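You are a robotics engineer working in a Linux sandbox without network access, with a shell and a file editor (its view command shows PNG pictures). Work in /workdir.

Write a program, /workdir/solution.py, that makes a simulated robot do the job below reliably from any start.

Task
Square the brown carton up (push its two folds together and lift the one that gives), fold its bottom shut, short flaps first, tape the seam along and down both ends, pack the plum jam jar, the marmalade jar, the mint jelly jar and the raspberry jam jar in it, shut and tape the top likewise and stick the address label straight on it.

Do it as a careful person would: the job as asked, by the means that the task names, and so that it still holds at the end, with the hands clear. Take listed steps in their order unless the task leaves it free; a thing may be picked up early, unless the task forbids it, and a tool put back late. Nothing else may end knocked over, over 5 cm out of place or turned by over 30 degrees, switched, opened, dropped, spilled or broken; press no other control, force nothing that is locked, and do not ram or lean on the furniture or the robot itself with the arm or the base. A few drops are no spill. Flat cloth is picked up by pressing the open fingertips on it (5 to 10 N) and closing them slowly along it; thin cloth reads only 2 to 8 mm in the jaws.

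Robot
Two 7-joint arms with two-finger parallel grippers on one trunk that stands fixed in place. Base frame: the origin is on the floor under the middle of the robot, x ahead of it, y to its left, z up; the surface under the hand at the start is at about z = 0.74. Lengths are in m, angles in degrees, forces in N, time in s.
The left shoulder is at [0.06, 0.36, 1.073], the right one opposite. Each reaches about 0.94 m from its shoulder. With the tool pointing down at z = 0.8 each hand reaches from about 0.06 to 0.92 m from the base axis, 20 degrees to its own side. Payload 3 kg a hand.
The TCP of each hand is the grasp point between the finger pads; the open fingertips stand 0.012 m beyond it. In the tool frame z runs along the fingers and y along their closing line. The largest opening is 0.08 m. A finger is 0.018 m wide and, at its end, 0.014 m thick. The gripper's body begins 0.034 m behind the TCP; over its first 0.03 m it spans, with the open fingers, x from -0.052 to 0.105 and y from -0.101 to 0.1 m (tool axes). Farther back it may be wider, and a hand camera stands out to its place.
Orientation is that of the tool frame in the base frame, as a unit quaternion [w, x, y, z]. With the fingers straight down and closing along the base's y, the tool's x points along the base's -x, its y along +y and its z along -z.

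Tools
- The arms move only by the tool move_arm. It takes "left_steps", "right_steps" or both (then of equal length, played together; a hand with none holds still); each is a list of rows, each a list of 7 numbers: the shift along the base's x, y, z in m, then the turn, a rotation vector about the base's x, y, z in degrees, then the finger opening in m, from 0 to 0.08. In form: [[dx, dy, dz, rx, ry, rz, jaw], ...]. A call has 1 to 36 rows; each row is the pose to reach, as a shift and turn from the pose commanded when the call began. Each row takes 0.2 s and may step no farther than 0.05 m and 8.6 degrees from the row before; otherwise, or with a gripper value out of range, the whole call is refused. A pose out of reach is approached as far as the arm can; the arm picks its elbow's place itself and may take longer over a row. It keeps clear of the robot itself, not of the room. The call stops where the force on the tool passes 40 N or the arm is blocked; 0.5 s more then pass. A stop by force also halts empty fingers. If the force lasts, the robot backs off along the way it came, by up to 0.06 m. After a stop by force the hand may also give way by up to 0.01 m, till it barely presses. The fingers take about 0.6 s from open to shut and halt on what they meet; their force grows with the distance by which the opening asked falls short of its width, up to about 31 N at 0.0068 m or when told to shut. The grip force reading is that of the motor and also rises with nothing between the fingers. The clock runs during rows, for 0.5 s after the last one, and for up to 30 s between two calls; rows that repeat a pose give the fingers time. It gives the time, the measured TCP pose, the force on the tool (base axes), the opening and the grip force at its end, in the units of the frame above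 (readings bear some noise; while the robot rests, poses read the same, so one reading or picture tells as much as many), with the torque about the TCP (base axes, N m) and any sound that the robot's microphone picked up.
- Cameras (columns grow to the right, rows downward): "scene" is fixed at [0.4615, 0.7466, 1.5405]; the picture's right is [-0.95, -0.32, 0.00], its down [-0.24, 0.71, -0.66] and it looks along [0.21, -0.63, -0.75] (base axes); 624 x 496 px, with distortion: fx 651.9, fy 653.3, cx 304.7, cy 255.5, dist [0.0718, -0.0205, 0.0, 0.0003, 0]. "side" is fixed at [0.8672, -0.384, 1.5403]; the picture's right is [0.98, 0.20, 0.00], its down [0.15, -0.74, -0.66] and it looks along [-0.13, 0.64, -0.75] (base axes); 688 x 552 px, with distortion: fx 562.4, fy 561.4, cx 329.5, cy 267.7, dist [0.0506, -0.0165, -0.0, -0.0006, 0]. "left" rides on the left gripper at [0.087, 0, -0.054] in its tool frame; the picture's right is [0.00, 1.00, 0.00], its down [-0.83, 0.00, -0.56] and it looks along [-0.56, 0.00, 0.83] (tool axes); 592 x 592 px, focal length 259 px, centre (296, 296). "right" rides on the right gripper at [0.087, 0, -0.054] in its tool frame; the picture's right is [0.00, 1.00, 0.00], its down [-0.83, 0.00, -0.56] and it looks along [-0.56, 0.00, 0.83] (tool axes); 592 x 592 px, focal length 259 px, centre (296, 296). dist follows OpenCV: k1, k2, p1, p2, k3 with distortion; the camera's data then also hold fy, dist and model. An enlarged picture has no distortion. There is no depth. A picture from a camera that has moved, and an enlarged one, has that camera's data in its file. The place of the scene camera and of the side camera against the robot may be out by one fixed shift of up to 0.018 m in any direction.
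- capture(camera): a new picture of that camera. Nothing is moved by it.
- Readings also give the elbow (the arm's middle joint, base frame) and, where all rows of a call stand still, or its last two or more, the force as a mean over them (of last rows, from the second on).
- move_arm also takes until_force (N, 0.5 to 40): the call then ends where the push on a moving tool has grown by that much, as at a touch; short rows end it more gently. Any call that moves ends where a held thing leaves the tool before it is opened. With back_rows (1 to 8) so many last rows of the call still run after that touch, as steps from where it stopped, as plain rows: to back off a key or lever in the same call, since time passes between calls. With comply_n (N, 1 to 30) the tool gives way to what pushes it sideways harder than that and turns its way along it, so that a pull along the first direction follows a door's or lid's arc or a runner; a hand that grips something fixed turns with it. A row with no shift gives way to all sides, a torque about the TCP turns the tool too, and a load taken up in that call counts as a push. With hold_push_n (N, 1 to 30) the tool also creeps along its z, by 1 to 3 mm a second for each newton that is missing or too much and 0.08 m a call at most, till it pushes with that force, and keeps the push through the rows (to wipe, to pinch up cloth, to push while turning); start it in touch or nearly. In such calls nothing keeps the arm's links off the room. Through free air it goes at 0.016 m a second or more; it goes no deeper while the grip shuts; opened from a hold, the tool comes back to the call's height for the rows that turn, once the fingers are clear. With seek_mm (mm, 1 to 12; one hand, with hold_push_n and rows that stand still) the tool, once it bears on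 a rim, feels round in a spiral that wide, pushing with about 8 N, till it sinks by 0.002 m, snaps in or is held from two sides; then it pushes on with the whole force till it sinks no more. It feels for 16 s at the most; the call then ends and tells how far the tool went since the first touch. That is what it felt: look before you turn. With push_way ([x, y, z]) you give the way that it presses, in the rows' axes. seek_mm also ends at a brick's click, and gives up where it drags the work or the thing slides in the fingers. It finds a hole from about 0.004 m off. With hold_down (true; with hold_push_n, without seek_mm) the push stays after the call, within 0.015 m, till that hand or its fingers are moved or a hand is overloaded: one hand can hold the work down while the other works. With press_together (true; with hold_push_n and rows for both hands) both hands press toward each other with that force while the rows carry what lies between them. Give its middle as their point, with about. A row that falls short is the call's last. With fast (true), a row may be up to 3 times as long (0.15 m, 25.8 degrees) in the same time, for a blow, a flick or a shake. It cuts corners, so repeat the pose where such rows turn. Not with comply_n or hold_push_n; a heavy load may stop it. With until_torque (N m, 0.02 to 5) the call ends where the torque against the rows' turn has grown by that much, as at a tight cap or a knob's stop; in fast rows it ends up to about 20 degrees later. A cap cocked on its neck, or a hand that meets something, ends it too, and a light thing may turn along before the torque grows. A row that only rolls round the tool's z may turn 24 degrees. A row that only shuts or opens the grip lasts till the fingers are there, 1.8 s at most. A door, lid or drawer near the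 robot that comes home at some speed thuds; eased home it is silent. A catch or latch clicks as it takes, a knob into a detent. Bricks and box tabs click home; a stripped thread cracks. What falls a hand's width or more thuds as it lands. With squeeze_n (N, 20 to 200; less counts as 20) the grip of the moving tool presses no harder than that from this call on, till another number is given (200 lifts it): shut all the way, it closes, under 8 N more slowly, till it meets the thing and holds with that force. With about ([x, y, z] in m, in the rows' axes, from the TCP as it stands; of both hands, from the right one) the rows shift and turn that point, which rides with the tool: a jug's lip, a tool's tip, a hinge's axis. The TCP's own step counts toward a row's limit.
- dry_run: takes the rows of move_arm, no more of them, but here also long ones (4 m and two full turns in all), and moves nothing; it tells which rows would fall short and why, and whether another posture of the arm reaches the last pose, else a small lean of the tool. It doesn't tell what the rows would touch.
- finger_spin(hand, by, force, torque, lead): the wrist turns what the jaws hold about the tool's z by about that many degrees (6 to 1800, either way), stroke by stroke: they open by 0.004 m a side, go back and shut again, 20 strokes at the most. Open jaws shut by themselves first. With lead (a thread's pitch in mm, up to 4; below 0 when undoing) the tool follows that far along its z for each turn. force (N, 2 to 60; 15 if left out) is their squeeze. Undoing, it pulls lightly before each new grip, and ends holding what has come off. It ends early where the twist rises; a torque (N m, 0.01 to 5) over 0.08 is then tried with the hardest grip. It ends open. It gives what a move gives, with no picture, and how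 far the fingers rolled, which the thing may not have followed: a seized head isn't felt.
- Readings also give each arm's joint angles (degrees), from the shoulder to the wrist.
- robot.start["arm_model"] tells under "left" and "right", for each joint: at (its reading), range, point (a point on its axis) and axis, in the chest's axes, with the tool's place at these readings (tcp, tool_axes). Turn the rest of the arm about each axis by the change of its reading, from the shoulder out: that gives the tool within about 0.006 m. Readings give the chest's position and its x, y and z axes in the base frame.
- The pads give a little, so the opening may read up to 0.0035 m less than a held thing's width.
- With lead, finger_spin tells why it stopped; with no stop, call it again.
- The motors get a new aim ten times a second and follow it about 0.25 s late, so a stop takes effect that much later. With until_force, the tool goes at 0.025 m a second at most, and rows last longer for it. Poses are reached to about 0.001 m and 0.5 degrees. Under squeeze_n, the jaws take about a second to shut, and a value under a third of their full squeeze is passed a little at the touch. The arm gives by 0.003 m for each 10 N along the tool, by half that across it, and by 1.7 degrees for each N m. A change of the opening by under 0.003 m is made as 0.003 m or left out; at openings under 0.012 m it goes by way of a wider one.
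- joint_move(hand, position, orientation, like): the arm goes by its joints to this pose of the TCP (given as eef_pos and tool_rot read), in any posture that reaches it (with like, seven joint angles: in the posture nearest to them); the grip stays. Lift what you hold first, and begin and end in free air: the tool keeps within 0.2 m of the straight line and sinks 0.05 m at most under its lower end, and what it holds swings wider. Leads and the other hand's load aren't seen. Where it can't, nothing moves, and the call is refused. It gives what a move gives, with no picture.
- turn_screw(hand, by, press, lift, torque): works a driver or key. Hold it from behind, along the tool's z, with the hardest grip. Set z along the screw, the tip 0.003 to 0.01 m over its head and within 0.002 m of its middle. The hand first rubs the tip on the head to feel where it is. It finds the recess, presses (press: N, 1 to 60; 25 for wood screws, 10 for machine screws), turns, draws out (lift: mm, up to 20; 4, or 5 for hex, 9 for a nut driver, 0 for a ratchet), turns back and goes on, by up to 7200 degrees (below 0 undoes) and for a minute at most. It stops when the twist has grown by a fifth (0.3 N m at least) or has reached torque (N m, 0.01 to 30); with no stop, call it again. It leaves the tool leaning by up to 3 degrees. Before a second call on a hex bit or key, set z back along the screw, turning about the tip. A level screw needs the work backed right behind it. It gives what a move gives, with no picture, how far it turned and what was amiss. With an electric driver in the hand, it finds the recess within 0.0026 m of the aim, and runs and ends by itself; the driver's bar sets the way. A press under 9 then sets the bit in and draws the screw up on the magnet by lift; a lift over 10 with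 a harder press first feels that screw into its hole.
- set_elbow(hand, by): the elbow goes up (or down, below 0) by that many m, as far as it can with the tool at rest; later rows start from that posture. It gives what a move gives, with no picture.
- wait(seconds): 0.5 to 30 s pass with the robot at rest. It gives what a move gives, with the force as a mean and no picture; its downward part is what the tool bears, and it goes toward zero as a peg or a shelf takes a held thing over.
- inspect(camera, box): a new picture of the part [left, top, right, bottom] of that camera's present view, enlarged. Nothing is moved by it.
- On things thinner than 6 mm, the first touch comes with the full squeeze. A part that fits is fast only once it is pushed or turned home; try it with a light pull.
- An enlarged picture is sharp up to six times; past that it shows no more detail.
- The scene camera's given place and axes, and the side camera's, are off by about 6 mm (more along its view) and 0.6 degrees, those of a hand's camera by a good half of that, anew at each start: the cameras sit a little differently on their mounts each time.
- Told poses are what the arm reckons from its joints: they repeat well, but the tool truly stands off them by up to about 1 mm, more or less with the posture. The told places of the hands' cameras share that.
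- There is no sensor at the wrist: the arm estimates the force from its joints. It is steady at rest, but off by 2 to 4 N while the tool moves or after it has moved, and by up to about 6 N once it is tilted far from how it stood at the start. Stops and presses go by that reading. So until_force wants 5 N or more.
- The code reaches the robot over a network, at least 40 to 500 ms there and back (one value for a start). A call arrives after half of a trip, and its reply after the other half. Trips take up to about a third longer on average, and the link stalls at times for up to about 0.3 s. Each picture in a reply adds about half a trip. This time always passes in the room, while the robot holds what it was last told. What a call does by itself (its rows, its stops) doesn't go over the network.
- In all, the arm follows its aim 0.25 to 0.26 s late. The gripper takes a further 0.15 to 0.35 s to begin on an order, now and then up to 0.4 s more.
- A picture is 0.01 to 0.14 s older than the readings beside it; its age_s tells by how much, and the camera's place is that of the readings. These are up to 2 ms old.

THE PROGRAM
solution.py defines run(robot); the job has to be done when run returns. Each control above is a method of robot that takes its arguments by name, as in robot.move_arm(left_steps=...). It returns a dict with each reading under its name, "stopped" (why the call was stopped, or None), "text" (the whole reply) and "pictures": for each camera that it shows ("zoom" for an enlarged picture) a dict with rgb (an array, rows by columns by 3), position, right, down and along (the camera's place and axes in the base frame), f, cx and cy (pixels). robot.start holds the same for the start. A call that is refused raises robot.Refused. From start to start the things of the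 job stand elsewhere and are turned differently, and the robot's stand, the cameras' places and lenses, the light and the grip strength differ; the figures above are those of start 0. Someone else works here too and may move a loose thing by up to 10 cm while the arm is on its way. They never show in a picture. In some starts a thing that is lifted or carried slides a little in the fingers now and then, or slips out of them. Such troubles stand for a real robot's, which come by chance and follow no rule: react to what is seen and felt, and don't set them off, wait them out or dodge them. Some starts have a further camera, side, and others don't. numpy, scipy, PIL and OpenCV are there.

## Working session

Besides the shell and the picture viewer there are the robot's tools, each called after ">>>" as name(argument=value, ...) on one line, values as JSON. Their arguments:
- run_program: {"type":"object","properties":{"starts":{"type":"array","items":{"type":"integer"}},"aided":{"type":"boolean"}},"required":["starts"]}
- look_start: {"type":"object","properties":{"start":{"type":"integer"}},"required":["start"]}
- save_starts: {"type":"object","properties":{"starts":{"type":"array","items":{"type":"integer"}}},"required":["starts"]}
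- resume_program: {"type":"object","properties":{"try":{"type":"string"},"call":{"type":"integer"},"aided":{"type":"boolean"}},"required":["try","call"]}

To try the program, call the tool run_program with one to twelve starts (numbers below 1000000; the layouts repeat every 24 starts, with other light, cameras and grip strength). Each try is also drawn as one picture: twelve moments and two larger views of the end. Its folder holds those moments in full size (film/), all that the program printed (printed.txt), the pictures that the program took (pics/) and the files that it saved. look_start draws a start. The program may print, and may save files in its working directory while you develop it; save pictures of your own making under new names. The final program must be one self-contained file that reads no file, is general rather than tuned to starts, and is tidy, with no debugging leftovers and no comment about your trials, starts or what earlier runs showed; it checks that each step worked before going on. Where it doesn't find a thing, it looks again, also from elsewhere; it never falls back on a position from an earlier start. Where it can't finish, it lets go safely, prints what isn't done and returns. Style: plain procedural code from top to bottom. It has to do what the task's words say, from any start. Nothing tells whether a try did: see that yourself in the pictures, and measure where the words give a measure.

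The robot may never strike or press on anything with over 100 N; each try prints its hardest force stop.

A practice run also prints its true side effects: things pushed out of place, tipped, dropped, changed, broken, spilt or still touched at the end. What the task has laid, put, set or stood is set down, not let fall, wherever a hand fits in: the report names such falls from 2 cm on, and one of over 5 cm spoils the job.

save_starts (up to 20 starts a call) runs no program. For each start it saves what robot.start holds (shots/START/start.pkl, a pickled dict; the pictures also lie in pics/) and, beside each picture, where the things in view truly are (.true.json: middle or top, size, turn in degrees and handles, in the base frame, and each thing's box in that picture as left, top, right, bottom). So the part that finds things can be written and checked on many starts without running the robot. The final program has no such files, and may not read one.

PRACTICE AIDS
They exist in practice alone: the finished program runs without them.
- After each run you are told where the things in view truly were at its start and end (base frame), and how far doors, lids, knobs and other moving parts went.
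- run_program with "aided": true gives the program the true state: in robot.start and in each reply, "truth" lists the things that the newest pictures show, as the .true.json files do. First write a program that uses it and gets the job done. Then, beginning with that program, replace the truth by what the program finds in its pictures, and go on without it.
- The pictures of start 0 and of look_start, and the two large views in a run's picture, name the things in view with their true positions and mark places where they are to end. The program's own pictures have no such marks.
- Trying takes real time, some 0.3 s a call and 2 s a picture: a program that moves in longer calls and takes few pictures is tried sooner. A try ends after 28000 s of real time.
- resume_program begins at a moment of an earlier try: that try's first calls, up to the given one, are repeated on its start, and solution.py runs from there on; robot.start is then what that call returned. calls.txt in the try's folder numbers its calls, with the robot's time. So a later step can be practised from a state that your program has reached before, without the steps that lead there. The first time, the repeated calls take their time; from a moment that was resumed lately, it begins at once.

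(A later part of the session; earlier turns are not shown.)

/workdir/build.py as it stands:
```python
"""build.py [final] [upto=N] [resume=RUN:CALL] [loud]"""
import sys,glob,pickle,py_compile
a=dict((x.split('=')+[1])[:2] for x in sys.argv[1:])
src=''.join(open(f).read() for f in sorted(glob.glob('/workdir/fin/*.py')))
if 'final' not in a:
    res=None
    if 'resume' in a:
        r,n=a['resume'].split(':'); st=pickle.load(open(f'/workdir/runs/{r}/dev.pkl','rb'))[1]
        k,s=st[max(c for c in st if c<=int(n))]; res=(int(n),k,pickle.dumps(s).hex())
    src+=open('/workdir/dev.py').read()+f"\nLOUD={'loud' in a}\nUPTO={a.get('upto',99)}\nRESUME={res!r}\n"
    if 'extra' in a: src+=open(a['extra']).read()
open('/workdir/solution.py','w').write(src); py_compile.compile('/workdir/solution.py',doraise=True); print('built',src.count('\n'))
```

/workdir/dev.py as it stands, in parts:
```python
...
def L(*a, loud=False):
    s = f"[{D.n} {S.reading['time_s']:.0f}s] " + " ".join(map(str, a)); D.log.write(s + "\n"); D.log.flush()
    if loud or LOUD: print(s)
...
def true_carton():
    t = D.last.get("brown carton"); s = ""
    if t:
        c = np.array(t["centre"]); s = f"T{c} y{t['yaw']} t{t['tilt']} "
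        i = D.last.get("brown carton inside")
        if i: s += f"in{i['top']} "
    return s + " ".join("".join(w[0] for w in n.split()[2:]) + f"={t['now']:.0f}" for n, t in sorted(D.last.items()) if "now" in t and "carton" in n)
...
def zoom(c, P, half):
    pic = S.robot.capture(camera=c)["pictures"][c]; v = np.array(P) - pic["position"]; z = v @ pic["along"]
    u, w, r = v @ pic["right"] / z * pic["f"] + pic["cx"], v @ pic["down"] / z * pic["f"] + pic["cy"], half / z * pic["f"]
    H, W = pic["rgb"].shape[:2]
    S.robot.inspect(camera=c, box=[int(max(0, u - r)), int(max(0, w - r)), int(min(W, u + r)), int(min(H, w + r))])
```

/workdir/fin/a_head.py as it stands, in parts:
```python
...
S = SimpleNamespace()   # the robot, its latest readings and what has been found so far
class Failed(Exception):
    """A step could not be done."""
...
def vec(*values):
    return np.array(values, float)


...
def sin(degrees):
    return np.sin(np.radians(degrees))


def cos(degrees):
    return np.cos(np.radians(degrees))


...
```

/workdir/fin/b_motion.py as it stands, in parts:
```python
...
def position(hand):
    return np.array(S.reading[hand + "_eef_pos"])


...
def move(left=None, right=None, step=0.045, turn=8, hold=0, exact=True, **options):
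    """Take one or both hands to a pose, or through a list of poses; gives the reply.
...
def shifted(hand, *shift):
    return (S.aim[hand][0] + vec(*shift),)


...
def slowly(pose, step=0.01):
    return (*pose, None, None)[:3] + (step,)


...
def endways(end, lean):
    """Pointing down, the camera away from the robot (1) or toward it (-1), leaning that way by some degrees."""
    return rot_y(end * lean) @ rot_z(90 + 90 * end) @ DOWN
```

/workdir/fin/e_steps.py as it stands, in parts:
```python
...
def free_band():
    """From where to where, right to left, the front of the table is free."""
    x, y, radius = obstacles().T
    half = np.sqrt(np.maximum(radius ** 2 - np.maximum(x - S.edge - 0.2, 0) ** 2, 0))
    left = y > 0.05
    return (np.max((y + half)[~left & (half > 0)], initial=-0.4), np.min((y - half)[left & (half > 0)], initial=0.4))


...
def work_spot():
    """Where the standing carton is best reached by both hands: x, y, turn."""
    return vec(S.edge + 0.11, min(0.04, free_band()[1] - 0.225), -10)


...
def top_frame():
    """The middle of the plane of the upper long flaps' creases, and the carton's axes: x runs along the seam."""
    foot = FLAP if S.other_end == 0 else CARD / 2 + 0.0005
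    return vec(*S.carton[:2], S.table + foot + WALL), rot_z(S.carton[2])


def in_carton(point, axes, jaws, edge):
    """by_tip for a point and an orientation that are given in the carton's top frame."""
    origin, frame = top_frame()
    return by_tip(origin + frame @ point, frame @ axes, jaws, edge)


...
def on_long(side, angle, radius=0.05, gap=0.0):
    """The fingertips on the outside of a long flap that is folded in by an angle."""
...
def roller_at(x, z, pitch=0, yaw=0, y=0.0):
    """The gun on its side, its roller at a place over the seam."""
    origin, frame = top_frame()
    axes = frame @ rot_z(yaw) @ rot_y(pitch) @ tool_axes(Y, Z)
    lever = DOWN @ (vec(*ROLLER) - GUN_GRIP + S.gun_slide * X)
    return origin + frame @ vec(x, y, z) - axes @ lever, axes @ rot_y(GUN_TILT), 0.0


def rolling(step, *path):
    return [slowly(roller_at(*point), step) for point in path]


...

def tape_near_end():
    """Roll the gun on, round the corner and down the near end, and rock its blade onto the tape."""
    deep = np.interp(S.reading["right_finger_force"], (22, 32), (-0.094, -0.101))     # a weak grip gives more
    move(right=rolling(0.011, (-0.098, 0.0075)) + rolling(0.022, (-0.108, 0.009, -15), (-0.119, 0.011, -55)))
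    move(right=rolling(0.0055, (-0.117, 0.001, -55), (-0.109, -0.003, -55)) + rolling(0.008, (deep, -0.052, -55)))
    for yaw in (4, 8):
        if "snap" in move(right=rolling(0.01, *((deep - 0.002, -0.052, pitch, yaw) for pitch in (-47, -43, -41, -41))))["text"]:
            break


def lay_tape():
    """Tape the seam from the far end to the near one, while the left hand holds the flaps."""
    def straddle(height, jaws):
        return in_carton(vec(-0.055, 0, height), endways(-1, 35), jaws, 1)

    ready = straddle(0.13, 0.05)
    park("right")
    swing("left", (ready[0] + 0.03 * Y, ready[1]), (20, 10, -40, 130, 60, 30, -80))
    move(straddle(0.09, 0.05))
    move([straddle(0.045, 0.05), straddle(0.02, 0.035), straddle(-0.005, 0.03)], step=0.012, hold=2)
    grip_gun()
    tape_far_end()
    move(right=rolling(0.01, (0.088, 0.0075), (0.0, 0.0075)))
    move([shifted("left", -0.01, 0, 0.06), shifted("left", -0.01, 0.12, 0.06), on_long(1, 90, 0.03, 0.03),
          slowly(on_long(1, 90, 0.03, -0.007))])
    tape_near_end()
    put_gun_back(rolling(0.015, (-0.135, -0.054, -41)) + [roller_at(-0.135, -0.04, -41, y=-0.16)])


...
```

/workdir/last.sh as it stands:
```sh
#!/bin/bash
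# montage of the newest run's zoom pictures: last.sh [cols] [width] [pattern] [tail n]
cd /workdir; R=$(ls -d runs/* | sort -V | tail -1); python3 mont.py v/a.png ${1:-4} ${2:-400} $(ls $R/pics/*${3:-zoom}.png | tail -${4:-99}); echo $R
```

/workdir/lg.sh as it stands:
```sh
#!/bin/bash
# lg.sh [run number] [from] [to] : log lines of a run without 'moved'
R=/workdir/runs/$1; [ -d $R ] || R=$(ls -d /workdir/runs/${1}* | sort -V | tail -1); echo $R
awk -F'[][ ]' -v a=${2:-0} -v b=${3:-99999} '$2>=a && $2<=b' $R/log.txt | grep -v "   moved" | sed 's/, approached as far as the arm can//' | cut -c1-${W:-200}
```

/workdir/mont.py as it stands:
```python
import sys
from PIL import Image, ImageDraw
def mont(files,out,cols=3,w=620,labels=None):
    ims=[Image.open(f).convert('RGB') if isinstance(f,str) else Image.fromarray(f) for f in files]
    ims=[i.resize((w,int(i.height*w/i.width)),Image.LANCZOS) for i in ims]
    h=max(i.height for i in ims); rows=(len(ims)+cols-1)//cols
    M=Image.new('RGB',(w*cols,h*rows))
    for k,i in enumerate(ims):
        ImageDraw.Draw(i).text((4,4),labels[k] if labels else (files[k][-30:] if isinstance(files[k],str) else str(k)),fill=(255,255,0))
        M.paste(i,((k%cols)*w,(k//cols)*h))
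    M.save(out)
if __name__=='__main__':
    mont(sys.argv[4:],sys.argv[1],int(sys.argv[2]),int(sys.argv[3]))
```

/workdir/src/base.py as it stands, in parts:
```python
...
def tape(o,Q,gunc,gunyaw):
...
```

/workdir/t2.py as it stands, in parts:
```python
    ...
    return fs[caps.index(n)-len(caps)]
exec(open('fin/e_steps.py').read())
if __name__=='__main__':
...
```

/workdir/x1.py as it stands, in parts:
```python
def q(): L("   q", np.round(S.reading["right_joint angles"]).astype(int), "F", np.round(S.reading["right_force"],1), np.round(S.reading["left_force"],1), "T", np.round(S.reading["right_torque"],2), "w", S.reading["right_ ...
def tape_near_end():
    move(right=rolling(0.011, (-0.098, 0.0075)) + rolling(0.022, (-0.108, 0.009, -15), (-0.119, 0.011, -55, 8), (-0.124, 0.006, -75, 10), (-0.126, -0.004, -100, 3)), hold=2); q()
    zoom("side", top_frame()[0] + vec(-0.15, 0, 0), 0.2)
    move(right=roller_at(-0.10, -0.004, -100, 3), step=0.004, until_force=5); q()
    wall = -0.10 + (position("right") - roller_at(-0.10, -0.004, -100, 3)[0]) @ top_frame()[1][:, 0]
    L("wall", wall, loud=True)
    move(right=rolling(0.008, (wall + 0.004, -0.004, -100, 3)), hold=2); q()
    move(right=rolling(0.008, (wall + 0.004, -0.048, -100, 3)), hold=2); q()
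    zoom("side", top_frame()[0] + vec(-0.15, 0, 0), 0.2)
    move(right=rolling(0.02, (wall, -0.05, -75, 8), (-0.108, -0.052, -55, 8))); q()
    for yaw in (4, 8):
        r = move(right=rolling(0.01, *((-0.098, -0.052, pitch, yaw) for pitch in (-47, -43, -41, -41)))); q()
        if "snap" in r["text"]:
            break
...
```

```bash
cd /workdir && W=220 ./lg.sh 081_start7 130 140; grep -n "moved brown" runs/081_start7/log.txt | head; ./last.sh 2 700
```

```text
/workdir/runs/081_start7
[135 334s] tape_near_end:1551 r[0.336 0.096 0.905] F[ 1  0 -4] w0.0225 g22 heard: rip, rip
[135 340s]    q [  -6   33   52  150  157   75 -119] F [ 0.9  0.3 -3.7] [-2.9  3.3 12.2] T [ 0.09 -0.45  0.3 ] w 0.0225 off [ 0.    -0.001 -0.   ]
[138 340s] tape_near_end:1553 r[0.343 0.094 0.905] F[ 0  0 -3] w0.0225 g22 heard: rip stopped in row 4 (right hand): the force on the tool changed by as much as was asked; the commanded pose now lies on the row's line, a
[138 343s]    q [  -6   33   52  150  156   74 -118] F [-0.2  0.3 -3. ] [0.  3.  2.3] T [-0.1  -0.54  0.17] w 0.0225 off [0. 0. 0.]
[138 343s] wall -0.11790991153439431
[139 343s] tape_near_end:1556 r[0.347 0.094 0.905] F[ 0  0 -4] w0.0225 g22
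[139 344s]    q [  -6   33   51  150  156   76 -119] F [-0.3 -0.3 -4. ] [-0.2  2.4  2.2] T [-0.05 -0.62  0.16] w 0.0225 off [-0. -0. -0.]
[140 344s] tape_near_end:1557 r[0.347 0.093 0.861] F[ 0  0 -2] w0.0225 g22
[140 347s]    q [  -1   42   44  146  151   79 -124] F [ 0.5  0.2 -2.1] [-0.4  2.3  2.2] T [ 0.05 -0.32  0.38] w 0.0225 off [-0.    -0.001 -0.   ]
runs/081_start7
```

View /workdir/v/a.png

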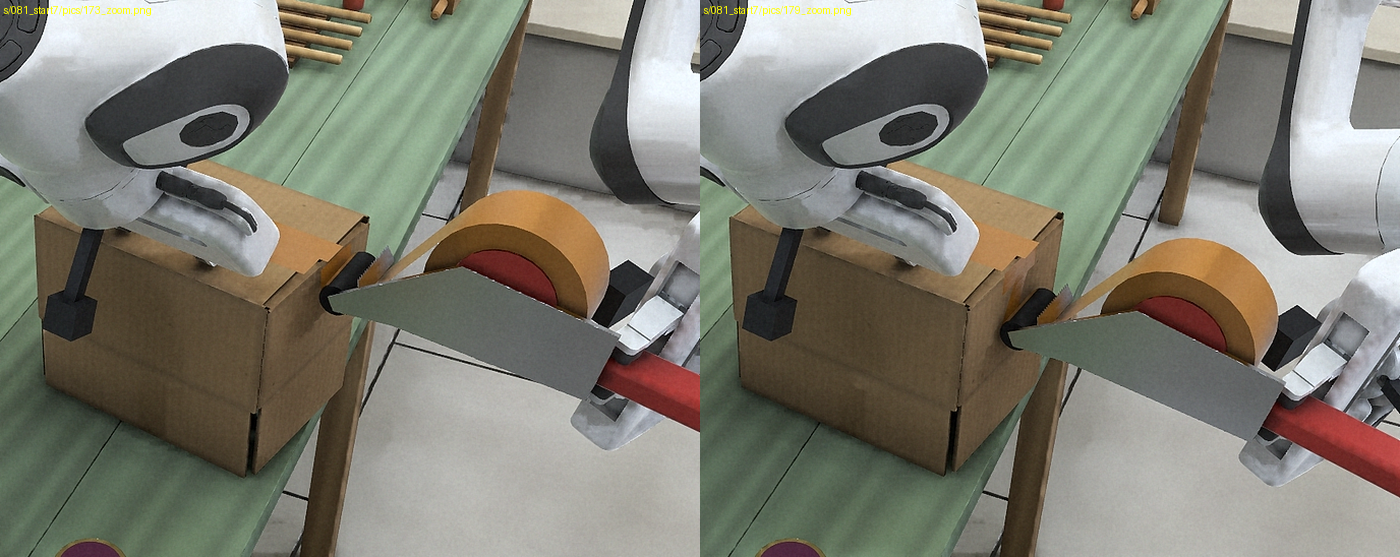

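```bash
cd /workdir && python3 - <<'E'
s=open('x1.py').read()
s=s.replace('''    move(right=rolling(0.008, (wall + 0.004, -0.004, -100, 3)), hold=2); q()''','''    move(slowly(on_long(1, 90, 0.03, -0.007)), hold=1); q()
    move(right=rolling(0.008, (wall + 0.004, -0.004, -100, 3)), hold=2); q()''')
s=s.replace('''    zoom("side", top_frame()[0] + vec(-0.15, 0, 0), 0.2)
    move(right=roller_at(-0.10''','''    move(right=roller_at(-0.10''')
open('x1.py','w').write(s)
E
python3 build.py resume=079_start7:134 extra=x1.py
```

```text
built 1568
```

>>> resume_program(try="079_start7", call=134, aided=true)

```text
start 7: the program ran to its end; ended at 388 s after 23 calls; force stops 0; side effects: none; picture: runs/082_start7/film.png
truly, at the start (base frame, m): brown carton middle [0.725, 0.113, 0.742], turned -90.0 degrees; plum jam jar middle [0.61, 0.32, 0.773], turned -90.0 degrees; brown carton inside top [0.683, 0.112, 0.813], turned -90.0 degrees; marmalade jar middle [0.62, 0.425, 0.773], turned -95.0 degrees; mint jelly jar middle [0.726, 0.309, 0.773], turned -54.0 degrees; raspberry jam jar middle [0.731, 0.436, 0.773], turned -84.0 degrees; address label middle [0.837, 0.304, 0.815], turned -85.0 degrees; brown carton back bottom flap middle [0.643, -0.028, 0.751], turned to 0.0 degrees (shut 90.0, open 0.0); brown carton back wall middle [0.726, -0.027, 0.751], turned to 178.0 degrees (shut 90.0, open 0.0); brown carton right bottom flap middle [0.647, -0.058, 0.744], turned to -0.0 degrees (shut 90.0, open 0.0); brown carton right wall middle [0.727, -0.058, 0.744], turned to 2.0 degrees (shut 90.0, open 0.0); brown carton front bottom flap middle [0.641, 0.112, 0.742], turned to 0.0 degrees (shut 90.0, open 0.0); brown carton left bottom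 flap middle [0.645, 0.142, 0.748], turned to 0.0 degrees (shut 90.0, open 0.0); brown carton back top flap middle [0.81, -0.027, 0.751], turned to 0.0 degrees (shut 90.0, open 0.0); brown carton left wall middle [0.725, 0.143, 0.748], turned to 2.0 degrees (shut 90.0, open 0.0); brown carton right top flap middle [0.807, -0.057, 0.744], turned to -0.0 degrees (shut 90.0, open 0.0)
truly, at the end (base frame, m): brown carton middle [0.662, 0.122, 0.859], turned 171.0 degrees; plum jam jar middle [0.61, 0.32, 0.773], turned -90.0 degrees; brown carton inside top [0.651, 0.051, 0.901], turned 171.0 degrees; marmalade jar middle [0.62, 0.425, 0.773], turned -95.0 degrees; mint jelly jar middle [0.726, 0.309, 0.773], turned -54.0 degrees; raspberry jam jar middle [0.731, 0.436, 0.773], turned -84.0 degrees; address label middle [0.837, 0.304, 0.815], turned -85.0 degrees; brown carton left bottom flap middle [0.714, 0.043, 0.903], turned to 90.0 degrees (shut 90.0, open 0.0); brown carton left wall middle [0.749, 0.035, 0.859], turned to 87.3 degrees (shut 90.0, open 0.0); brown carton back bottom flap middle [0.639, 0.016, 0.907], turned to 90.3 degrees (shut 90.0, open 0.0); brown carton front bottom flap middle [0.657, 0.086, 0.907], turned to 90.3 degrees (shut 90.0, open 0.0); brown carton back wall middle [0.634, -0.019, 0.859], turned to 92.7 degrees (shut 90.0, open 0.0); brown carton left top flap middle [0.749, 0.035, 0.779], turned to 0.0 degrees (shut 90.0, open 0.0); brown carton right bottom flap middle [0.582, 0.06, 0.903], turned to 90.0 degrees (shut 90.0, open 0.0); brown carton back top flap middle [0.634, -0.019, 0.775], turned to 1.0 degrees (shut 90.0, open 0.0); brown carton right wall middle [0.547, 0.067, 0.859], turned to 87.3 degrees (shut 90.0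, open 0.0)
truly, parts that move: brown carton back bottom flap turns from 90 (shut) to 0 (open) degrees: 0 at the start, 0 to 90.3 on the way, 90.3 at the end; brown carton back wall turns from 90 (shut) to 0 (open) degrees: 178 at the start, 92.7 to 178 on the way, 92.7 at the end; brown carton right bottom flap turns from 90 (shut) to 0 (open) degrees: -0 at the start, -0 to 90 on the way, 90 at the end; brown carton right wall turns from 90 (shut) to 0 (open) degrees: 2 at the start, 2 to 87.3 on the way, 87.3 at the end; brown carton front bottom flap turns from 90 (shut) to 0 (open) degrees: 0 at the start, 0 to 90.4 on the way, 90.3 at the end; brown carton left bottom flap turns from 90 (shut) to 0 (open) degrees: 0 at the start, 0 to 90 on the way, 90 at the end; brown carton back top flap turns from 90 (shut) to 0 (open) degrees: 0 at the start, 0 to 1 on the way, 1 at the end; brown carton left wall turns from 90 (shut) to 0 (open) degrees: 2 at the start, 2 to 87.3 on the way, 87.3 at the end
[135 340s]    q [  -6   33   52  150  157   75 -119] F [ 0.9  0.3 -3.7] [-2.9  3.3 12.2] T [ 0.09 -0.45  0.3 ] w 0.0225 off [ 0.    -0.001 -0.   ]
[136 342s]    q [  -6   33   52  150  156   74 -118] F [ 0.   0.2 -4. ] [-1.1  3.1  3.3] T [ 0.04 -0.52  0.41] w 0.0225 off [0. 0. 0.]
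[136 342s] wall -0.11769508577536364
[137 343s]    q [  -6   33   52  150  156   75 -119] F [-0.2 -0.2 -3.5] [-1.5  1.8 14.7] T [-0.03 -0.45  0.4 ] w 0.0225 off [-0.001 -0.    -0.   ]
[138 345s]    q [  -5   33   51  150  156   76 -120] F [-4.9  1.1 -3.5] [-1.4  1.9 14.6] T [-0.06 -0.35  0.23] w 0.0225 off [-0.003  0.    -0.001]
[139 347s]    q [  -1   42   44  146  152   79 -124] F [-3.8  0.7 -3.7] [-1.3  2.  14.5] T [ 0.04 -0.62  0.36] w 0.0221 off [-0.002  0.    -0.001]
[142 350s]    q [-35  16  80 143 144  43 -50] F [-2.1  0.5 -4. ] [ 2.9  1.1 13.4] T [-0.14 -0.1   0.4 ] w 0.0228 off [-0.001 -0.    -0.   ]
[143 353s]    q [-36  21  81 134 140  31 -34] F [-7.7  2.   1.1] [ 3.5  0.9 13.2] T [0.18 0.07 0.03] w 0.0242 off [-0.003  0.002  0.002]
True
[157 388s] END
```

```bash
cd /workdir && W=200 ./lg.sh 082_start7 130 160 | grep -v " q \["
```

```text
/workdir/runs/082_start7
[135 334s] tape_near_end:1551 r[0.336 0.096 0.905] F[ 1  0 -4] w0.0225 g22 heard: rip, rip
[136 340s] tape_near_end:1552 r[0.344 0.094 0.905] F[ 0  0 -4] w0.0225 g22 heard: rip stopped in row 4 (right hand): the force on the tool changed by as much as was asked; the commanded pose now lies 
[136 342s] wall -0.11769508577536364
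[137 342s] tape_near_end:1555 l[0.654 0.103 0.923] F[-2  2 15] w0.0596
[138 343s] tape_near_end:1556 r[0.345 0.094 0.904] F[-5  1 -4] w0.0225 g22
[139 345s] tape_near_end:1557 r[0.345 0.094 0.86 ] F[-4  1 -4] w0.0221 g22 heard: rip
[142 347s] tape_near_end:1559 r[0.407 0.074 0.987] F[-2  0 -4] w0.0228 g22
[143 350s] tape_near_end:1561 r[0.45  0.08  1.016] F[-8  2  1] w0.0242 g22 heard: snap
[144 353s] put_gun_back:1031 r[ 0.777 -0.351  0.769] F[-1  0 -2] w0.0220 g22
[145 359s] release_gun:1024 r[ 0.777 -0.351  0.769] F[ 0 -1 -1] w0.0500
[146 361s] side_views:605 l[0.653 0.104 1.058] F[-1  3  1] w0.0596 r[ 0.776 -0.351  0.909] F[ 0  0 -1] w0.0500
[147 363s] side_views:605 l[0.646 0.201 1.1  ] F[-1  3  1] w0.0596 r[ 0.646 -0.351  1.1  ] F[0 0 0] w0.0500
[148 366s] side_views:606 l[0.643 0.239 1.1  ] F[0 3 0] w0.0596 q[  1   6   6 108  19  65 -91]
[149 368s] side_views:606 l[0.642 0.239 1.1  ] F[0 2 0] w0.0797 r[ 0.643 -0.141  1.1  ] F[-1 -1  0] w0.0799
[151 372s] FIT standing [0.648 0.051] [-8. 87. 84. 83. 82. 83.] 0.9 T[0.662 0.122 0.859] y171.0 t90 in[0.651, 0.051, 0.901] bbf=90 btf=1 bw=93 fbf=90 ftf=2 lbf=90 lw=87 rbf=90 rw=87
[151 372s] TAPE True [0.42 0.42 0.43 0.44 0.44 0.43 0.38 0.37 0.36 0.41] slide 0.0024
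[152 372s] seam_taped:1124 l[0.455 0.46  1.101] F[0 2 2] w0.0797
[153 376s] seam_taped:1126 r[0.515 0.071 0.998] F[-1  0  0] w0.0799
[154 380s] TAPE True [0.59 0.57 0.58] slide 0.0024
[155 380s] seam_taped:1126 r[0.778 0.001 0.998] F[-1  0  0] w0.0799 q[  33   45   -7   67   -7   54 -139]
[156 386s] seam_taped:1126 r[0.778 0.002 0.999] F[-1  0  1] w0.0799
[157 388s] TAPE True [0.66 0.6  0.59] slide 0.0024
[157 388s] END
```

```bash
cd /workdir && python3 - <<'E'
import re
s=open('fin/e_steps.py').read()
a=s.index('def tape_near_end'); b=s.index('def lay_tape')
s=s[:a]+'''def hold_left_flap():
    return slowly(on_long(1, 90, 0.03, -0.007))


def tape_near_end():
    """Roll the gun on and round the corner, push it down the near end along its handle, and rock its blade onto the tape."""
    free = max(-S.carton[2], 0)     # the wrist only gets round the corner with the gun turned square to the robot
    skew = np.clip(free - 7, 0, 6)
    move(right=rolling(0.011, (-0.098, 0.0075)) + rolling(0.022, (-0.108, 0.009, -15), (-0.119, 0.011, -55, 0.8 * free),
                                                          (-0.124, 0.006, -75, free), (-0.128, -0.004, -100, skew)), hold=1)
    if not move(right=roller_at(-0.1, -0.004, -100, skew), step=0.004, until_force=5)["stopped"]:
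        raise Failed("the near end was not felt")
    wall = (position("right") - roller_at(0, -0.004, -100, skew)[0]) @ top_frame()[1][:, 0]
    move(hold_left_flap())
    move(right=rolling(0.008, (wall + 0.005, -0.004, -100, skew), (wall + 0.005, -0.048, -100, skew))
         + rolling(0.02, (wall, -0.05, -75, free), (wall + 0.006, -0.052, -55, 0.8 * free)))
    for depth, yaw in ((0.014, 4), (0.02, 4), (0.02, 8)):
        if "snap" in move(right=rolling(0.01, *((wall + depth, -0.052, pitch, yaw) for pitch in (-47, -43, -41, -41))))["text"]:
            break


'''+s[b:]
s=s.replace('''    move([shifted("left", -0.01, 0, 0.06), shifted("left", -0.01, 0.12, 0.06), on_long(1, 90, 0.03, 0.03),
          slowly(on_long(1, 90, 0.03, -0.007))])''','''    move([shifted("left", -0.01, 0, 0.06), shifted("left", -0.01, 0.12, 0.06), on_long(1, 90, 0.03, 0.03), hold_left_flap()])''')
s=s.replace("free_band()[1] - 0.225), -10)","free_band()[1] - 0.225), -7)")
open('fin/e_steps.py','w').write(s)
E
for r in 074_start0 074_start3 074_start9 075_start5 075_start15 075_start4 075_start8; do echo $r; grep -A3 -E "===== (taping the bottom|packing|taping the top)" runs/$r/log.txt | head -0; awk '/=====/{print "   ",last; print "  ",$0} /FIT/{last=$0}' runs/$r/log.txt | cut -c1-90 | grep -B1 -E "taping|packing" | grep FIT; done; W=230 ./lg.sh 075_start4 170 240
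```

```text
074_start0
    [118 275s] FIT standing [0.642 0.052] [-12.  87.  83.  76.  53.  54.] 0.92 T[0.661 0.1
    [204 471s] FIT standing [0.633 0.041] [-10.  93.   1.   2.   0.  -0.] 0.92 T[0.642 0.1
    [333 763s] FIT standing [0.633 0.043] [-10.  93.  90.  89.  53.  53.] 0.74 T[0.642 0.1
074_start3
    [120 266s] FIT standing [0.638 0.052] [-8. 88. 84. 83. 51. 54.] 0.92 T[0.65  0.122 0.8
    [180 407s] FIT standing [0.633 0.039] [-9. 92.  0.  1. -1.  1.] 0.96 T[0.643 0.11  0.7
    [315 700s] FIT standing [0.627 0.042] [-10.  92.  88.  87.  52.  52.] 0.87 T[0.636 0.1
074_start9
    [137 290s] FIT standing [0.644 0.044] [-8. 88. 84. 78. 53. 54.] 0.94 T[0.657 0.115 0.8
    [196 423s] FIT standing [0.635 0.028] [-10.  91.   0.   1.  -1.   1.] 0.95 T[0.645 0.0
    [325 694s] FIT standing [0.634 0.027] [-12.  91.  87.  87.  53.  51.] 0.91 T[0.647 0.0
075_start5
    [122 276s] FIT standing [0.645 0.043] [-10.  88.  84.  78.  52.  54.] 0.9 T[0.661 0.11
    [213 501s] FIT standing [0.636 0.03 ] [-10.  93.   0.   2.  -1.   0.] 0.95 T[0.647 0.1
    [342 790s] FIT standing [0.637 0.03 ] [-13.  93.  89.  86.  53.  52.] 0.84 T[0.651 0.1
075_start15
    [120 270s] FIT standing [0.643 0.051] [-9. 87. 80. 83. 54. 54.] 0.93 T[0.657 0.121 0.8
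    [181 420s] FIT standing [0.634 0.041] [-10.  93.   0.   2.  -0.  -0.] 0.93 T[0.643 0.1
    [310 713s] FIT standing [0.636 0.039] [-13.  93.  87.  89.  52.  52.] 0.8 T[0.647 0.11
075_start4
    [118 282s] FIT standing [0.646 0.035] [-8. 87. 85. 74. 54. 53.] 0.92 T[0.66  0.106 0.8
    [177 430s] FIT standing [0.639 0.028] [-10.  93.   0.   2.  -0.   0.] 0.93 T[0.649 0.0
075_start8
    [118 287s] FIT standing [0.641 0.06 ] [-6. 87. 84. 84. 53. 54.] 0.93 T[0.652 0.131 0.8
    [177 442s] FIT standing [0.634 0.041] [-10.  93.   1.   2.  -1.   1.] 0.96 T[0.643 0.1
/workdir/runs/075_start4
[170 415s] stand_upright:1192 r[ 0.537 -0.032  0.844] F[-3  1  0] w0.0034 g37
[171 417s] stand_upright:1196 r[ 0.628 -0.043  0.898] F[0 3 4] w0.0034 g36
[172 421s] stand_upright:1197 r[ 0.627 -0.043  0.897] F[1 2 2] w0.0302
[173 423s] side_views:605 l[0.46 0.46 1.1 ] F[ 0 -1 -2] w0.0798 r[ 0.628 -0.043  1.037] F[-1  1  0] w0.0302
[174 425s] side_views:605 l[0.46 0.46 1.1 ] F[ 1 -3 -2] w0.0798 r[ 0.628 -0.2    1.101] F[-2  3  1] w0.0302
[175 426s] side_views:606 l[0.64  0.217 1.1  ] F[ 0 -1 -2] w0.0798 r[ 0.641 -0.162  1.1  ] F[-3  2  1] w0.0800
[177 430s] FIT standing [0.639 0.028] [-10.  93.   0.   2.  -0.   0.] 0.93 T[0.649 0.099 0.79 ] y-10.0 t90 in[0.636, 0.029, 0.748] bbf=90 btf=0 bw=93 fbf=90 ftf=1 ltf=0 lw=87 rtf=-0 rw=87
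[177 430s] ===== packing the jars
[178 430s] splay_long:846 l[0.647 0.076 0.904] F[ 0  0 -1] w0.0598 r[ 0.631 -0.019  0.905] F[-2  0  0] w0.0601
[179 433s] splay_long:847 l[0.66  0.146 0.855] F[ 1 -1  3] w0.0596 r[ 0.62  -0.089  0.855] F[-2  3  6] w0.0601
[181 444s] splay_long:849 l[0.654 0.119 0.9  ] F[ 1 -1 -2] w0.0598 r[ 0.624 -0.062  0.9  ] F[-1  0 -2] w0.0601
[182 446s] side_views:605 l[0.654 0.119 1.04 ] F[ 1 -1 -2] w0.0598 r[ 0.623 -0.062  1.04 ] F[-2  4 -1] w0.0601
[183 448s] side_views:605 l[0.65 0.2  1.1 ] F[ 1 -1 -3] w0.0598 r[ 0.623 -0.2    1.1  ] F[-3  3 -1] w0.0601
[184 449s] side_views:606 l[0.638 0.218 1.1  ] F[-1 -2 -1] w0.0798 r[ 0.639 -0.161  1.099] F[-2  0  2] w0.0800
[186 451s] FIT standing [0.638 0.028] [-10.  93.   0.   1. -51. -52.] 0.95 T[0.647 0.1   0.79 ] y-10.0 t90 in[0.635, 0.029, 0.748] bbf=90 btf=-52 bw=93 fbf=90 ftf=-52 ltf=0 lw=87 rtf=-0 rw=87
[187 451s] splay_short:869 l[0.519 0.241 1.057] F[-1  0 -1] w0.0798
[188 455s] splay_short:870 r[0.719 0.013 1.021] F[-2 -1  1] w0.0800 q[  27   43    4   62   -3   75 -139]
[189 458s] splay_short:871 l[0.569 0.039 0.997] F[-1  1  0] w0.0498
[190 460s] splay_short:872 l[0.569 0.04  0.896] F[ 1 -2 -2] w0.0498 r[0.717 0.015 0.9  ] F[-2  3 -1] w0.0500
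[191 462s] splay_short:873 l[0.487 0.054 0.844] F[-2  1  1] w0.0498 r[0.776 0.004 0.843] F[-2  0  9] w0.0500
[193 473s] splay_short:875 l[0.51  0.05  0.894] F[-1 -1 -1] w0.0498 r[0.754 0.008 0.889] F[-3  0 -1] w0.0500
[194 475s] splay_short:876 l[0.51  0.05  0.994] F[ 0 -1 -4] w0.0498 r[0.755 0.008 0.989] F[-3  1 -2] w0.0500
[195 476s] splay_short:877 l[0.51 0.05 1.1 ] F[0 1 0] w0.0498
[196 478s] splay_short:877 l[0.51 0.2  1.1 ] F[-1 -1 -1] w0.0498
[197 479s] side_views:605 l[0.51 0.2  1.1 ] F[-2  0 -1] w0.0498 r[0.754 0.008 1.1  ] F[0 1 1] w0.0500
[198 481s] side_views:605 l[0.51  0.201 1.1  ] F[ 1  0 -1] w0.0498 r[ 0.649 -0.199  1.1  ] F[0 1 0] w0.0500
[199 483s] side_views:606 l[0.638 0.217 1.1  ] F[0 0 0] w0.0498 q[  2   6   7 109  19  64 -89]
[200 486s] side_views:606 l[0.638 0.217 1.101] F[-1  0  0] w0.0798 r[ 0.637 -0.161  1.1  ] F[-2  1  3] w0.0800
[202 489s] FIT standing [0.689 0.015] [-12.  93.  -3. -23. -51. -51.] 0.97 T[0.701 0.087 0.79 ] y-12.0 t90 in[0.686, 0.016, 0.748] bbf=90 btf=-51 bw=93 fbf=90 ftf=-52 ltf=-23 lw=87 rtf=-4 rw=87
[203 489s] let_go:1398 l[0.638 0.218 1.101] F[-1  0  0] w0.0798 r[ 0.637 -0.161  1.1  ] F[-2  1  3] w0.0800
[204 491s] let_go:1399 l[0.638 0.23  1.138] F[ 1 -1 -1] w0.0798 r[ 0.636 -0.174  1.138] F[-2  3 -2] w0.0800
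[205 493s] let_go:1400 l[0.638 0.231 1.138] F[ 1  0 -1] w0.0798 r[ 0.636 -0.199  1.138] F[-2  3 -2] w0.0800
[206 494s] side_views:606 l[0.68  0.206 1.1  ] F[ 1  0 -2] w0.0798 r[ 0.68  -0.174  1.1  ] F[-2  2  1] w0.0800
[208 495s] FIT standing [0.689 0.015] [-12.  93.  -4. -23. -51. -51.] 0.97 T[0.701 0.087 0.79 ] y-12.0 t90 in[0.686, 0.016, 0.748] bbf=90 btf=-51 bw=93 fbf=90 ftf=-52 ltf=-23 lw=87 rtf=-4 rw=87
[209 495s] splay_short:869 l[0.57  0.23  1.057] F[-2  0 -2] w0.0798
[210 499s] splay_short:870 r[ 0.766 -0.003  1.021] F[-3  2  1] w0.0800 q[  27   64    1   25   -1   91 -141]
[211 502s] splay_short:871 l[0.621 0.03  0.997] F[-2  1 -2] w0.0498
[212 505s] splay_short:872 l[0.62  0.03  0.896] F[-1 -1 -2] w0.0498 r[ 0.768 -0.002  0.901] F[-1  1  0] w0.0500
[213 506s] splay_short:873 l[0.539 0.048 0.845] F[-4  0 -1] w0.0498 r[ 0.827 -0.015  0.838] F[-1  2  2] w0.0500
[215 517s] splay_short:875 l[0.562 0.043 0.895] F[-1  2 -2] w0.0498 r[ 0.805 -0.011  0.889] F[-1  0  0] w0.0500
[216 520s] splay_short:876 l[0.561 0.043 0.995] F[-1 -1 -2] w0.0498 r[ 0.805 -0.01   0.989] F[-3  1 -1] w0.0500
[217 521s] splay_short:877 l[0.562 0.043 1.077] F[ 0  0 -1] w0.0498 left hand out of reach: row 3 (row 3: the arm would meet the other arm; short by 0.024 m and 0.0 degrees)
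[218 523s] splay_short:877 l[0.562 0.199 1.1  ] F[ 1  0 -2] w0.0498
[219 524s] side_views:605 l[0.562 0.2   1.1  ] F[-1  0 -3] w0.0498 r[ 0.805 -0.011  1.04 ] F[-1  2  0] w0.0500 right hand out of reach: row 2 (row 2: the arm is stretched; short by 0.023 m and 0.0 degrees)
[220 526s] side_views:605 l[0.563 0.2   1.1  ] F[ 0  1 -3] w0.0498 r[ 0.649 -0.2    1.1  ] F[-1  2  2] w0.0500
[221 528s] side_views:606 l[0.68  0.205 1.101] F[ 1  0 -1] w0.0498 q[ -2  13  12  99  16  66 -86]
[222 531s] side_views:606 l[0.68  0.205 1.1  ] F[-1  0 -2] w0.0798 r[ 0.68  -0.175  1.1  ] F[-4  2  1] w0.0800
[224 534s] FIT standing [0.742 0.008] [-15.  93.  -4. -23. -50. -51.] 0.96 T[0.758 0.079 0.79 ] y-15.0 t90 in[0.739, 0.01, 0.748] bbf=90 btf=-51 bw=93 ftf=-52 lbf=90 ltf=-23 lw=87 rtf=-4 rw=87
[225 534s] let_go:1398 l[0.68  0.205 1.1  ] F[-1  0 -2] w0.0798 r[ 0.68  -0.175  1.1  ] F[-4  2  1] w0.0800
[226 537s] let_go:1399 l[0.68  0.217 1.137] F[ 0  0 -1] w0.0798 r[ 0.68  -0.188  1.138] F[-3  2  0] w0.0800
[227 538s] let_go:1400 l[0.65  0.217 1.138] F[-1 -1 -2] w0.0798 r[ 0.651 -0.201  1.137] F[-5  3  1] w0.0800
[228 540s] side_views:606 l[0.68  0.198 1.1  ] F[-1 -1 -2] w0.0798 r[ 0.68  -0.182  1.1  ] F[-2  1 -1] w0.0800
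[230 542s] FIT standing [0.742 0.009] [-15.  93.  -4. -23. -50. -51.] 0.98 T[0.758 0.079 0.79 ] y-15.0 t90 in[0.739, 0.01, 0.748] bbf=90 btf=-51 bw=93 ftf=-52 lbf=90 ltf=-23 lw=87 rtf=-4 rw=87
[231 542s] splay_short:869 l[0.624 0.227 1.056] F[-1  0 -2] w0.0798
[232 546s] REFUSED joint_move it found no way there; nothing moved
[233 546s] let_go:1398 l[0.624 0.226 1.056] F[ 0  1 -1] w0.0798 r[ 0.68  -0.181  1.1  ] F[-2  0  0] w0.0800
[234 548s] let_go:1399 l[0.602 0.232 1.089] F[-1  1 -2] w0.0798 r[ 0.679 -0.194  1.138] F[-4  1  1] w0.0800
[235 549s] let_go:1400 l[0.603 0.233 1.099] F[-1  0 -2] w0.0798 r[ 0.65  -0.2    1.137] F[-4  1  1] w0.0800
[236 551s] side_views:606 l[0.68  0.199 1.101] F[-1  0 -3] w0.0798 q[  0  14  11  98  16  66 -86]
[237 554s] side_views:606 l[0.68  0.198 1.1  ] F[ 0  0 -3] w0.0798 r[ 0.68  -0.181  1.1  ] F[-2  4  0] w0.0800
[239 556s] FIT standing [0.742 0.008] [-15.  93.  -4. -23. -51. -51.] 0.95 T[0.758 0.079 0.79 ] y-15.0 t90 in[0.739, 0.01, 0.748] bbf=90 btf=-51 bw=93 ftf=-52 lbf=90 ltf=-23 lw=87 rtf=-4 rw=87
[240 556s] splay_short:869 l[0.625 0.227 1.057] F[ 0  1 -2] w0.0798
```

```bash
cd /workdir && for r in 074_start0 074_start3 074_start9 075_start5 075_start15 075_start4 075_start8; do echo $r; grep -E "splay_short:87[35]|splay_long:847" runs/$r/log.txt | head -3 | cut -c1-150;  awk '/splay_short/{f=1} f&&/FIT/{print; exit}' runs/$r/log.txt | cut -c1-90; done
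cat > x1.py <<'E'
def st(): 
    L("   F", np.round(S.reading["left_force"],1), np.round(S.reading["right_force"],1), true_carton(), loud=True)
def experiment():
    def inside(end, angle):
        lean = 35 if end < 0 else np.clip(angle, 0, 60) / 3
        if end < 0 and angle < lean:    # the flap's edge rides on the leaning finger
            angle = lean - np.degrees(np.arcsin(min(1, 0.072 * sin(lean - angle) / 0.055)))
        axes = endways(end, -end * lean)
        return in_carton(vec(end * (0.0985 + 0.055 * sin(angle)), 0, 0.055 * cos(angle) - 0.004), axes, 0.05, 1)
    def both(angles):
        move([inside(-1, angle) for angle in angles], [inside(1, angle) for angle in angles])
    A = np.linspace(-9, 95, 17)[1:]
    for k in range(0, 16, 3):
        both(A[k:k+3]); zoom("scene", top_frame()[0] + vec(0, 0, 0.03), 0.2); st()
E
python3 build.py resume=075_start4:190 extra=x1.py
```

```text
074_start0
[74 164s] splay_long:847 l[0.663 0.166 0.924] F[-1  2  6] w0.0599 r[ 0.626 -0.071  0.925] F[-2  0  4] w0.0599
[206 474s] splay_long:847 l[0.653 0.158 0.856] F[ 0 -2  5] w0.0599 r[ 0.613 -0.078  0.856] F[ 1 -1  4] w0.0599
[218 502s] splay_short:873 l[0.481 0.065 0.846] F[-4  3  3] w0.0500 r[0.773 0.018 0.842] F[ 1 -1  4] w0.0500
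[229 529s] FIT standing [0.638 0.038] [-12.  93. -59. -55. -51. -50.] 0.97 T[0.649 0.109 0
074_start3
[76 158s] splay_long:847 l[0.658 0.168 0.925] F[0 2 5] w0.0599 r[ 0.626 -0.07   0.924] F[-2  1  5] w0.0599
[182 410s] splay_long:847 l[0.653 0.157 0.855] F[-1  2  5] w0.0599 r[ 0.615 -0.08   0.856] F[ 1 -1  4] w0.0599
[194 436s] splay_short:873 l[0.481 0.065 0.846] F[-2  2  4] w0.0501 r[0.773 0.016 0.842] F[2 2 3] w0.0498
[205 462s] FIT standing [0.634 0.037] [-11.  92. -59. -57. -50. -51.] 0.98 T[0.645 0.108 0
074_start9
[93 186s] splay_long:847 l[0.662 0.156 0.924] F[1 0 4] w0.0600 r[ 0.628 -0.081  0.924] F[ 0 -2  5] w0.0600
[198 425s] splay_long:847 l[0.655 0.147 0.856] F[ 0 -2  6] w0.0596 r[ 0.615 -0.09   0.855] F[ 0 -1  7] w0.0596
[210 450s] splay_short:873 l[0.482 0.053 0.846] F[-4 -2  6] w0.0496 r[0.773 0.003 0.842] F[ 0 -1  5] w0.0496
[221 478s] FIT standing [0.633 0.024] [-12.  92. -59. -56. -50. -52.] 0.98 T[0.646 0.095 0
075_start5
[78 166s] splay_long:847 l[0.663 0.157 0.925] F[1 1 5] w0.0600 r[ 0.631 -0.081  0.924] F[-1 -2  6] w0.0596
[215 504s] splay_long:847 l[0.658 0.149 0.855] F[-1  1  6] w0.0598 r[ 0.617 -0.089  0.854] F[ 0 -3  6] w0.0598
[227 530s] splay_short:873 l[0.486 0.058 0.845] F[-1  0  4] w0.0499 r[0.776 0.004 0.842] F[2 0 6] w0.0495
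[238 556s] FIT standing [0.637 0.026] [-13.  93. -57. -56. -50. -51.] 0.96 T[0.65  0.098 0
075_start15
[76 160s] splay_long:847 l[0.662 0.166 0.924] F[-2  1  5] w0.0601 r[ 0.625 -0.071  0.923] F[-2  0  5] w0.0598
[183 423s] splay_long:847 l[0.654 0.159 0.855] F[-2  0  6] w0.0601 r[ 0.614 -0.076  0.855] F[1 0 5] w0.0601
[195 450s] splay_short:873 l[0.482 0.066 0.845] F[-3  1  3] w0.0499 r[0.774 0.016 0.843] F[ 2 -1  5] w0.0499
[206 478s] FIT standing [0.635 0.037] [-13.  93. -56. -55. -51. -51.] 0.94 T[0.647 0.108 0
075_start4
[74 169s] splay_long:847 l[0.664 0.155 0.925] F[1 0 3] w0.0598 r[ 0.634 -0.083  0.926] F[-2  2  5] w0.0594
[179 433s] splay_long:847 l[0.66  0.146 0.855] F[ 1 -1  3] w0.0596 r[ 0.62  -0.089  0.855] F[-2  3  6] w0.0601
[191 462s] splay_short:873 l[0.487 0.054 0.844] F[-2  1  1] w0.0498 r[0.776 0.004 0.843] F[-2  0  9] w0.0500
[202 489s] FIT standing [0.689 0.015] [-12.  93.  -3. -23. -51. -51.] 0.97 T[0.701 0.087 0
075_start8
[74 173s] splay_long:847 l[0.66  0.17  0.925] F[-1  1  7] w0.0601 r[ 0.626 -0.068  0.924] F[-1  1  6] w0.0601
[179 445s] splay_long:847 l[0.655 0.159 0.855] F[-1 -2  6] w0.0601 r[ 0.615 -0.077  0.855] F[-2  0  8] w0.0601
[191 474s] splay_short:873 l[0.482 0.067 0.845] F[-3 -2  5] w0.0499 r[0.773 0.017 0.841] F[-2  0  7] w0.0499
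[202 503s] FIT standing [0.639 0.037] [-13.  93. -61. -56. -52. -51.] 0.98 T[0.652 0.108 0
built 1572
```

>>> resume_program(try="075_start4", call=190, aided=true)

```text
start 4: the program ran to its end; ended at 475 s after 18 calls; force stops 0; side effects: jp carton left top is still touched; jp carton right top is still touched; picture: runs/083_start4/film.png
truly, at the start (base frame, m): brown carton middle [0.665, 0.106, 0.742], turned -73.0 degrees; plum jam jar middle [0.612, 0.321, 0.773], turned -81.0 degrees; brown carton inside top [0.625, 0.093, 0.813], turned -73.0 degrees; marmalade jar middle [0.612, 0.409, 0.773], turned -108.0 degrees; mint jelly jar middle [0.712, 0.279, 0.773], turned -79.0 degrees; raspberry jam jar middle [0.719, 0.43, 0.773], turned -84.0 degrees; address label middle [0.825, 0.388, 0.815], turned -116.0 degrees; brown carton back wall middle [0.706, -0.028, 0.751], turned to 178.0 degrees (shut 90.0, open 0.0); brown carton back bottom flap middle [0.626, -0.053, 0.751], turned to 0.0 degrees (shut 90.0, open 0.0); brown carton right wall middle [0.715, -0.057, 0.744], turned to 2.0 degrees (shut 90.0, open 0.0); brown carton right bottom flap middle [0.639, -0.081, 0.744], turned to -0.0 degrees (shut 90.0, open 0.0); brown carton back top flap middle [0.786, -0.003, 0.751], turned to 0.0 degrees (shut 90.0, open 0.0); brown carton front bottom flap middle [0.585, 0.081, 0.742], turned to 0.0 degrees (shut 90.0, open 0.0); brown carton left wall middle [0.656, 0.134, 0.748], turned to 2.0 degrees (shut 90.0, open 0.0); brown carton left bottom flap middle [0.58, 0.111, 0.748], turned to 0.0 degrees (shut 90.0, open 0.0); brown carton right top flap middle [0.791, -0.033, 0.744], turned to -0.0 degrees (shut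 90.0, open 0.0)
truly, at the end (base frame, m): brown carton middle [0.653, 0.096, 0.79], turned -12.0 degrees; plum jam jar middle [0.612, 0.321, 0.773], turned -81.0 degrees; brown carton inside top [0.637, 0.026, 0.748], turned -12.0 degrees; marmalade jar middle [0.612, 0.409, 0.773], turned -108.0 degrees; mint jelly jar middle [0.712, 0.279, 0.773], turned -79.0 degrees; raspberry jam jar middle [0.719, 0.43, 0.773], turned -84.0 degrees; address label middle [0.825, 0.388, 0.815], turned -116.0 degrees; brown carton right top flap middle [0.774, -0.002, 0.825], turned to -104.7 degrees (shut 90.0, open 0.0); brown carton left top flap middle [0.506, 0.053, 0.831], turned to -95.3 degrees (shut 90.0, open 0.0); brown carton right wall middle [0.74, 0.004, 0.79], turned to 87.3 degrees (shut 90.0, open 0.0); brown carton left wall middle [0.541, 0.047, 0.79], turned to 87.3 degrees (shut 90.0, open 0.0); brown carton right bottom flap middle [0.705, 0.01, 0.746], turned to 89.9 degrees (shut 90.0, open 0.0); brown carton left bottom flap middle [0.576, 0.041, 0.746], turned to 89.9 degrees (shut 90.0, open 0.0); brown carton back wall middle [0.628, -0.046, 0.79], turned to 92.7 degrees (shut 90.0, open 0.0); brown carton front top flap middle [0.659, 0.124, 0.86], turned to -52.2 degrees (shut 90.0, open 0.0); brown carton back bottom flap middle [0.636, -0.011, 0.742], turned to 90.2 degrees (shut 90.0, open 0.0)
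truly, parts that move: brown carton back wall turns from 90 (shut) to 0 (open) degrees: 178 at the start, 45.9 to 178 on the way, 92.7 at the end; brown carton back bottom flap turns from 90 (shut) to 0 (open) degrees: 0 at the start, -88.6 to 90.4 on the way, 90.2 at the end; brown carton right wall turns from 90 (shut) to 0 (open) degrees: 2 at the start, 2 to 134.1 on the way, 87.3 at the end; brown carton right bottom flap turns from 90 (shut) to 0 (open) degrees: -0 at the start, -0.8 to 111.3 on the way, 89.9 at the end; brown carton back top flap turns from 90 (shut) to 0 (open) degrees: 0 at the start, -89.4 to 1.6 on the way, -51.6 at the end; brown carton front bottom flap turns from 90 (shut) to 0 (open) degrees: 0 at the start, -90.2 to 90.3 on the way, 90.2 at the end; brown carton left wall turns from 90 (shut) to 0 (open) degrees: 2 at the start, 2 to 134.1 on the way, 87.3 at the end; brown carton left bottom flap turns from 90 (shut) to 0 (open) degrees: 0 at the start, 0 to 112.6 on the way, 89.9 at the end
[193 464s]    F [ 1.8 -0.2 -0.9] [-4.9  2.1 -0.7] T[0.651 0.096 0.79 ] y-12.0 t90 in[0.636, 0.026, 0.748] btf=-52 bw=93 ftf=-52 lbf=90 ltf=-9 lw=87 rbf=90 rtf=-6 rw=87
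[196 466s]    F [ 1.8 -1.1 -0.7] [-6.2  3.2  2.8] T[0.653 0.096 0.79 ] y-12.0 t90 in[0.637, 0.026, 0.748] btf=-52 bw=93 ftf=-52 lbf=90 ltf=-30 lw=87 rbf=90 rtf=-23 rw=87
[199 468s]    F [1.4 0.3 1.1] [-5.3  3.   3.9] T[0.653 0.096 0.79 ] y-12.0 t90 in[0.638, 0.026, 0.748] btf=-52 bw=93 ftf=-52 lbf=90 ltf=-49 lw=87 rbf=90 rtf=-44 rw=87
[202 470s]    F [0.  1.  1.3] [-2.2  1.3  5.4] T[0.653 0.096 0.79 ] y-12.0 t90 in[0.638, 0.026, 0.748] btf=-52 bw=93 ftf=-52 lbf=90 ltf=-70 lw=87 rbf=90 rtf=-64 rw=87
[205 472s]    F [-2.6  0.9  1.1] [2.2 1.9 5.1] T[0.653 0.096 0.79 ] y-12.0 t90 in[0.637, 0.026, 0.748] btf=-52 bw=93 ftf=-52 lbf=90 ltf=-89 lw=87 rbf=90 rtf=-93 rw=87
[208 474s]    F [-4.1 -0.2  0.9] [0.4 0.3 4.3] T[0.653 0.096 0.79 ] y-12.0 t90 in[0.637, 0.026, 0.748] bbf=90 bw=93 ftf=-52 lbf=90 ltf=-95 lw=87 rbf=90 rtf=-105 rw=87
[208 474s] END
```

```bash
cd /workdir && ./last.sh 3 520
```

```text
runs/083_start4
```

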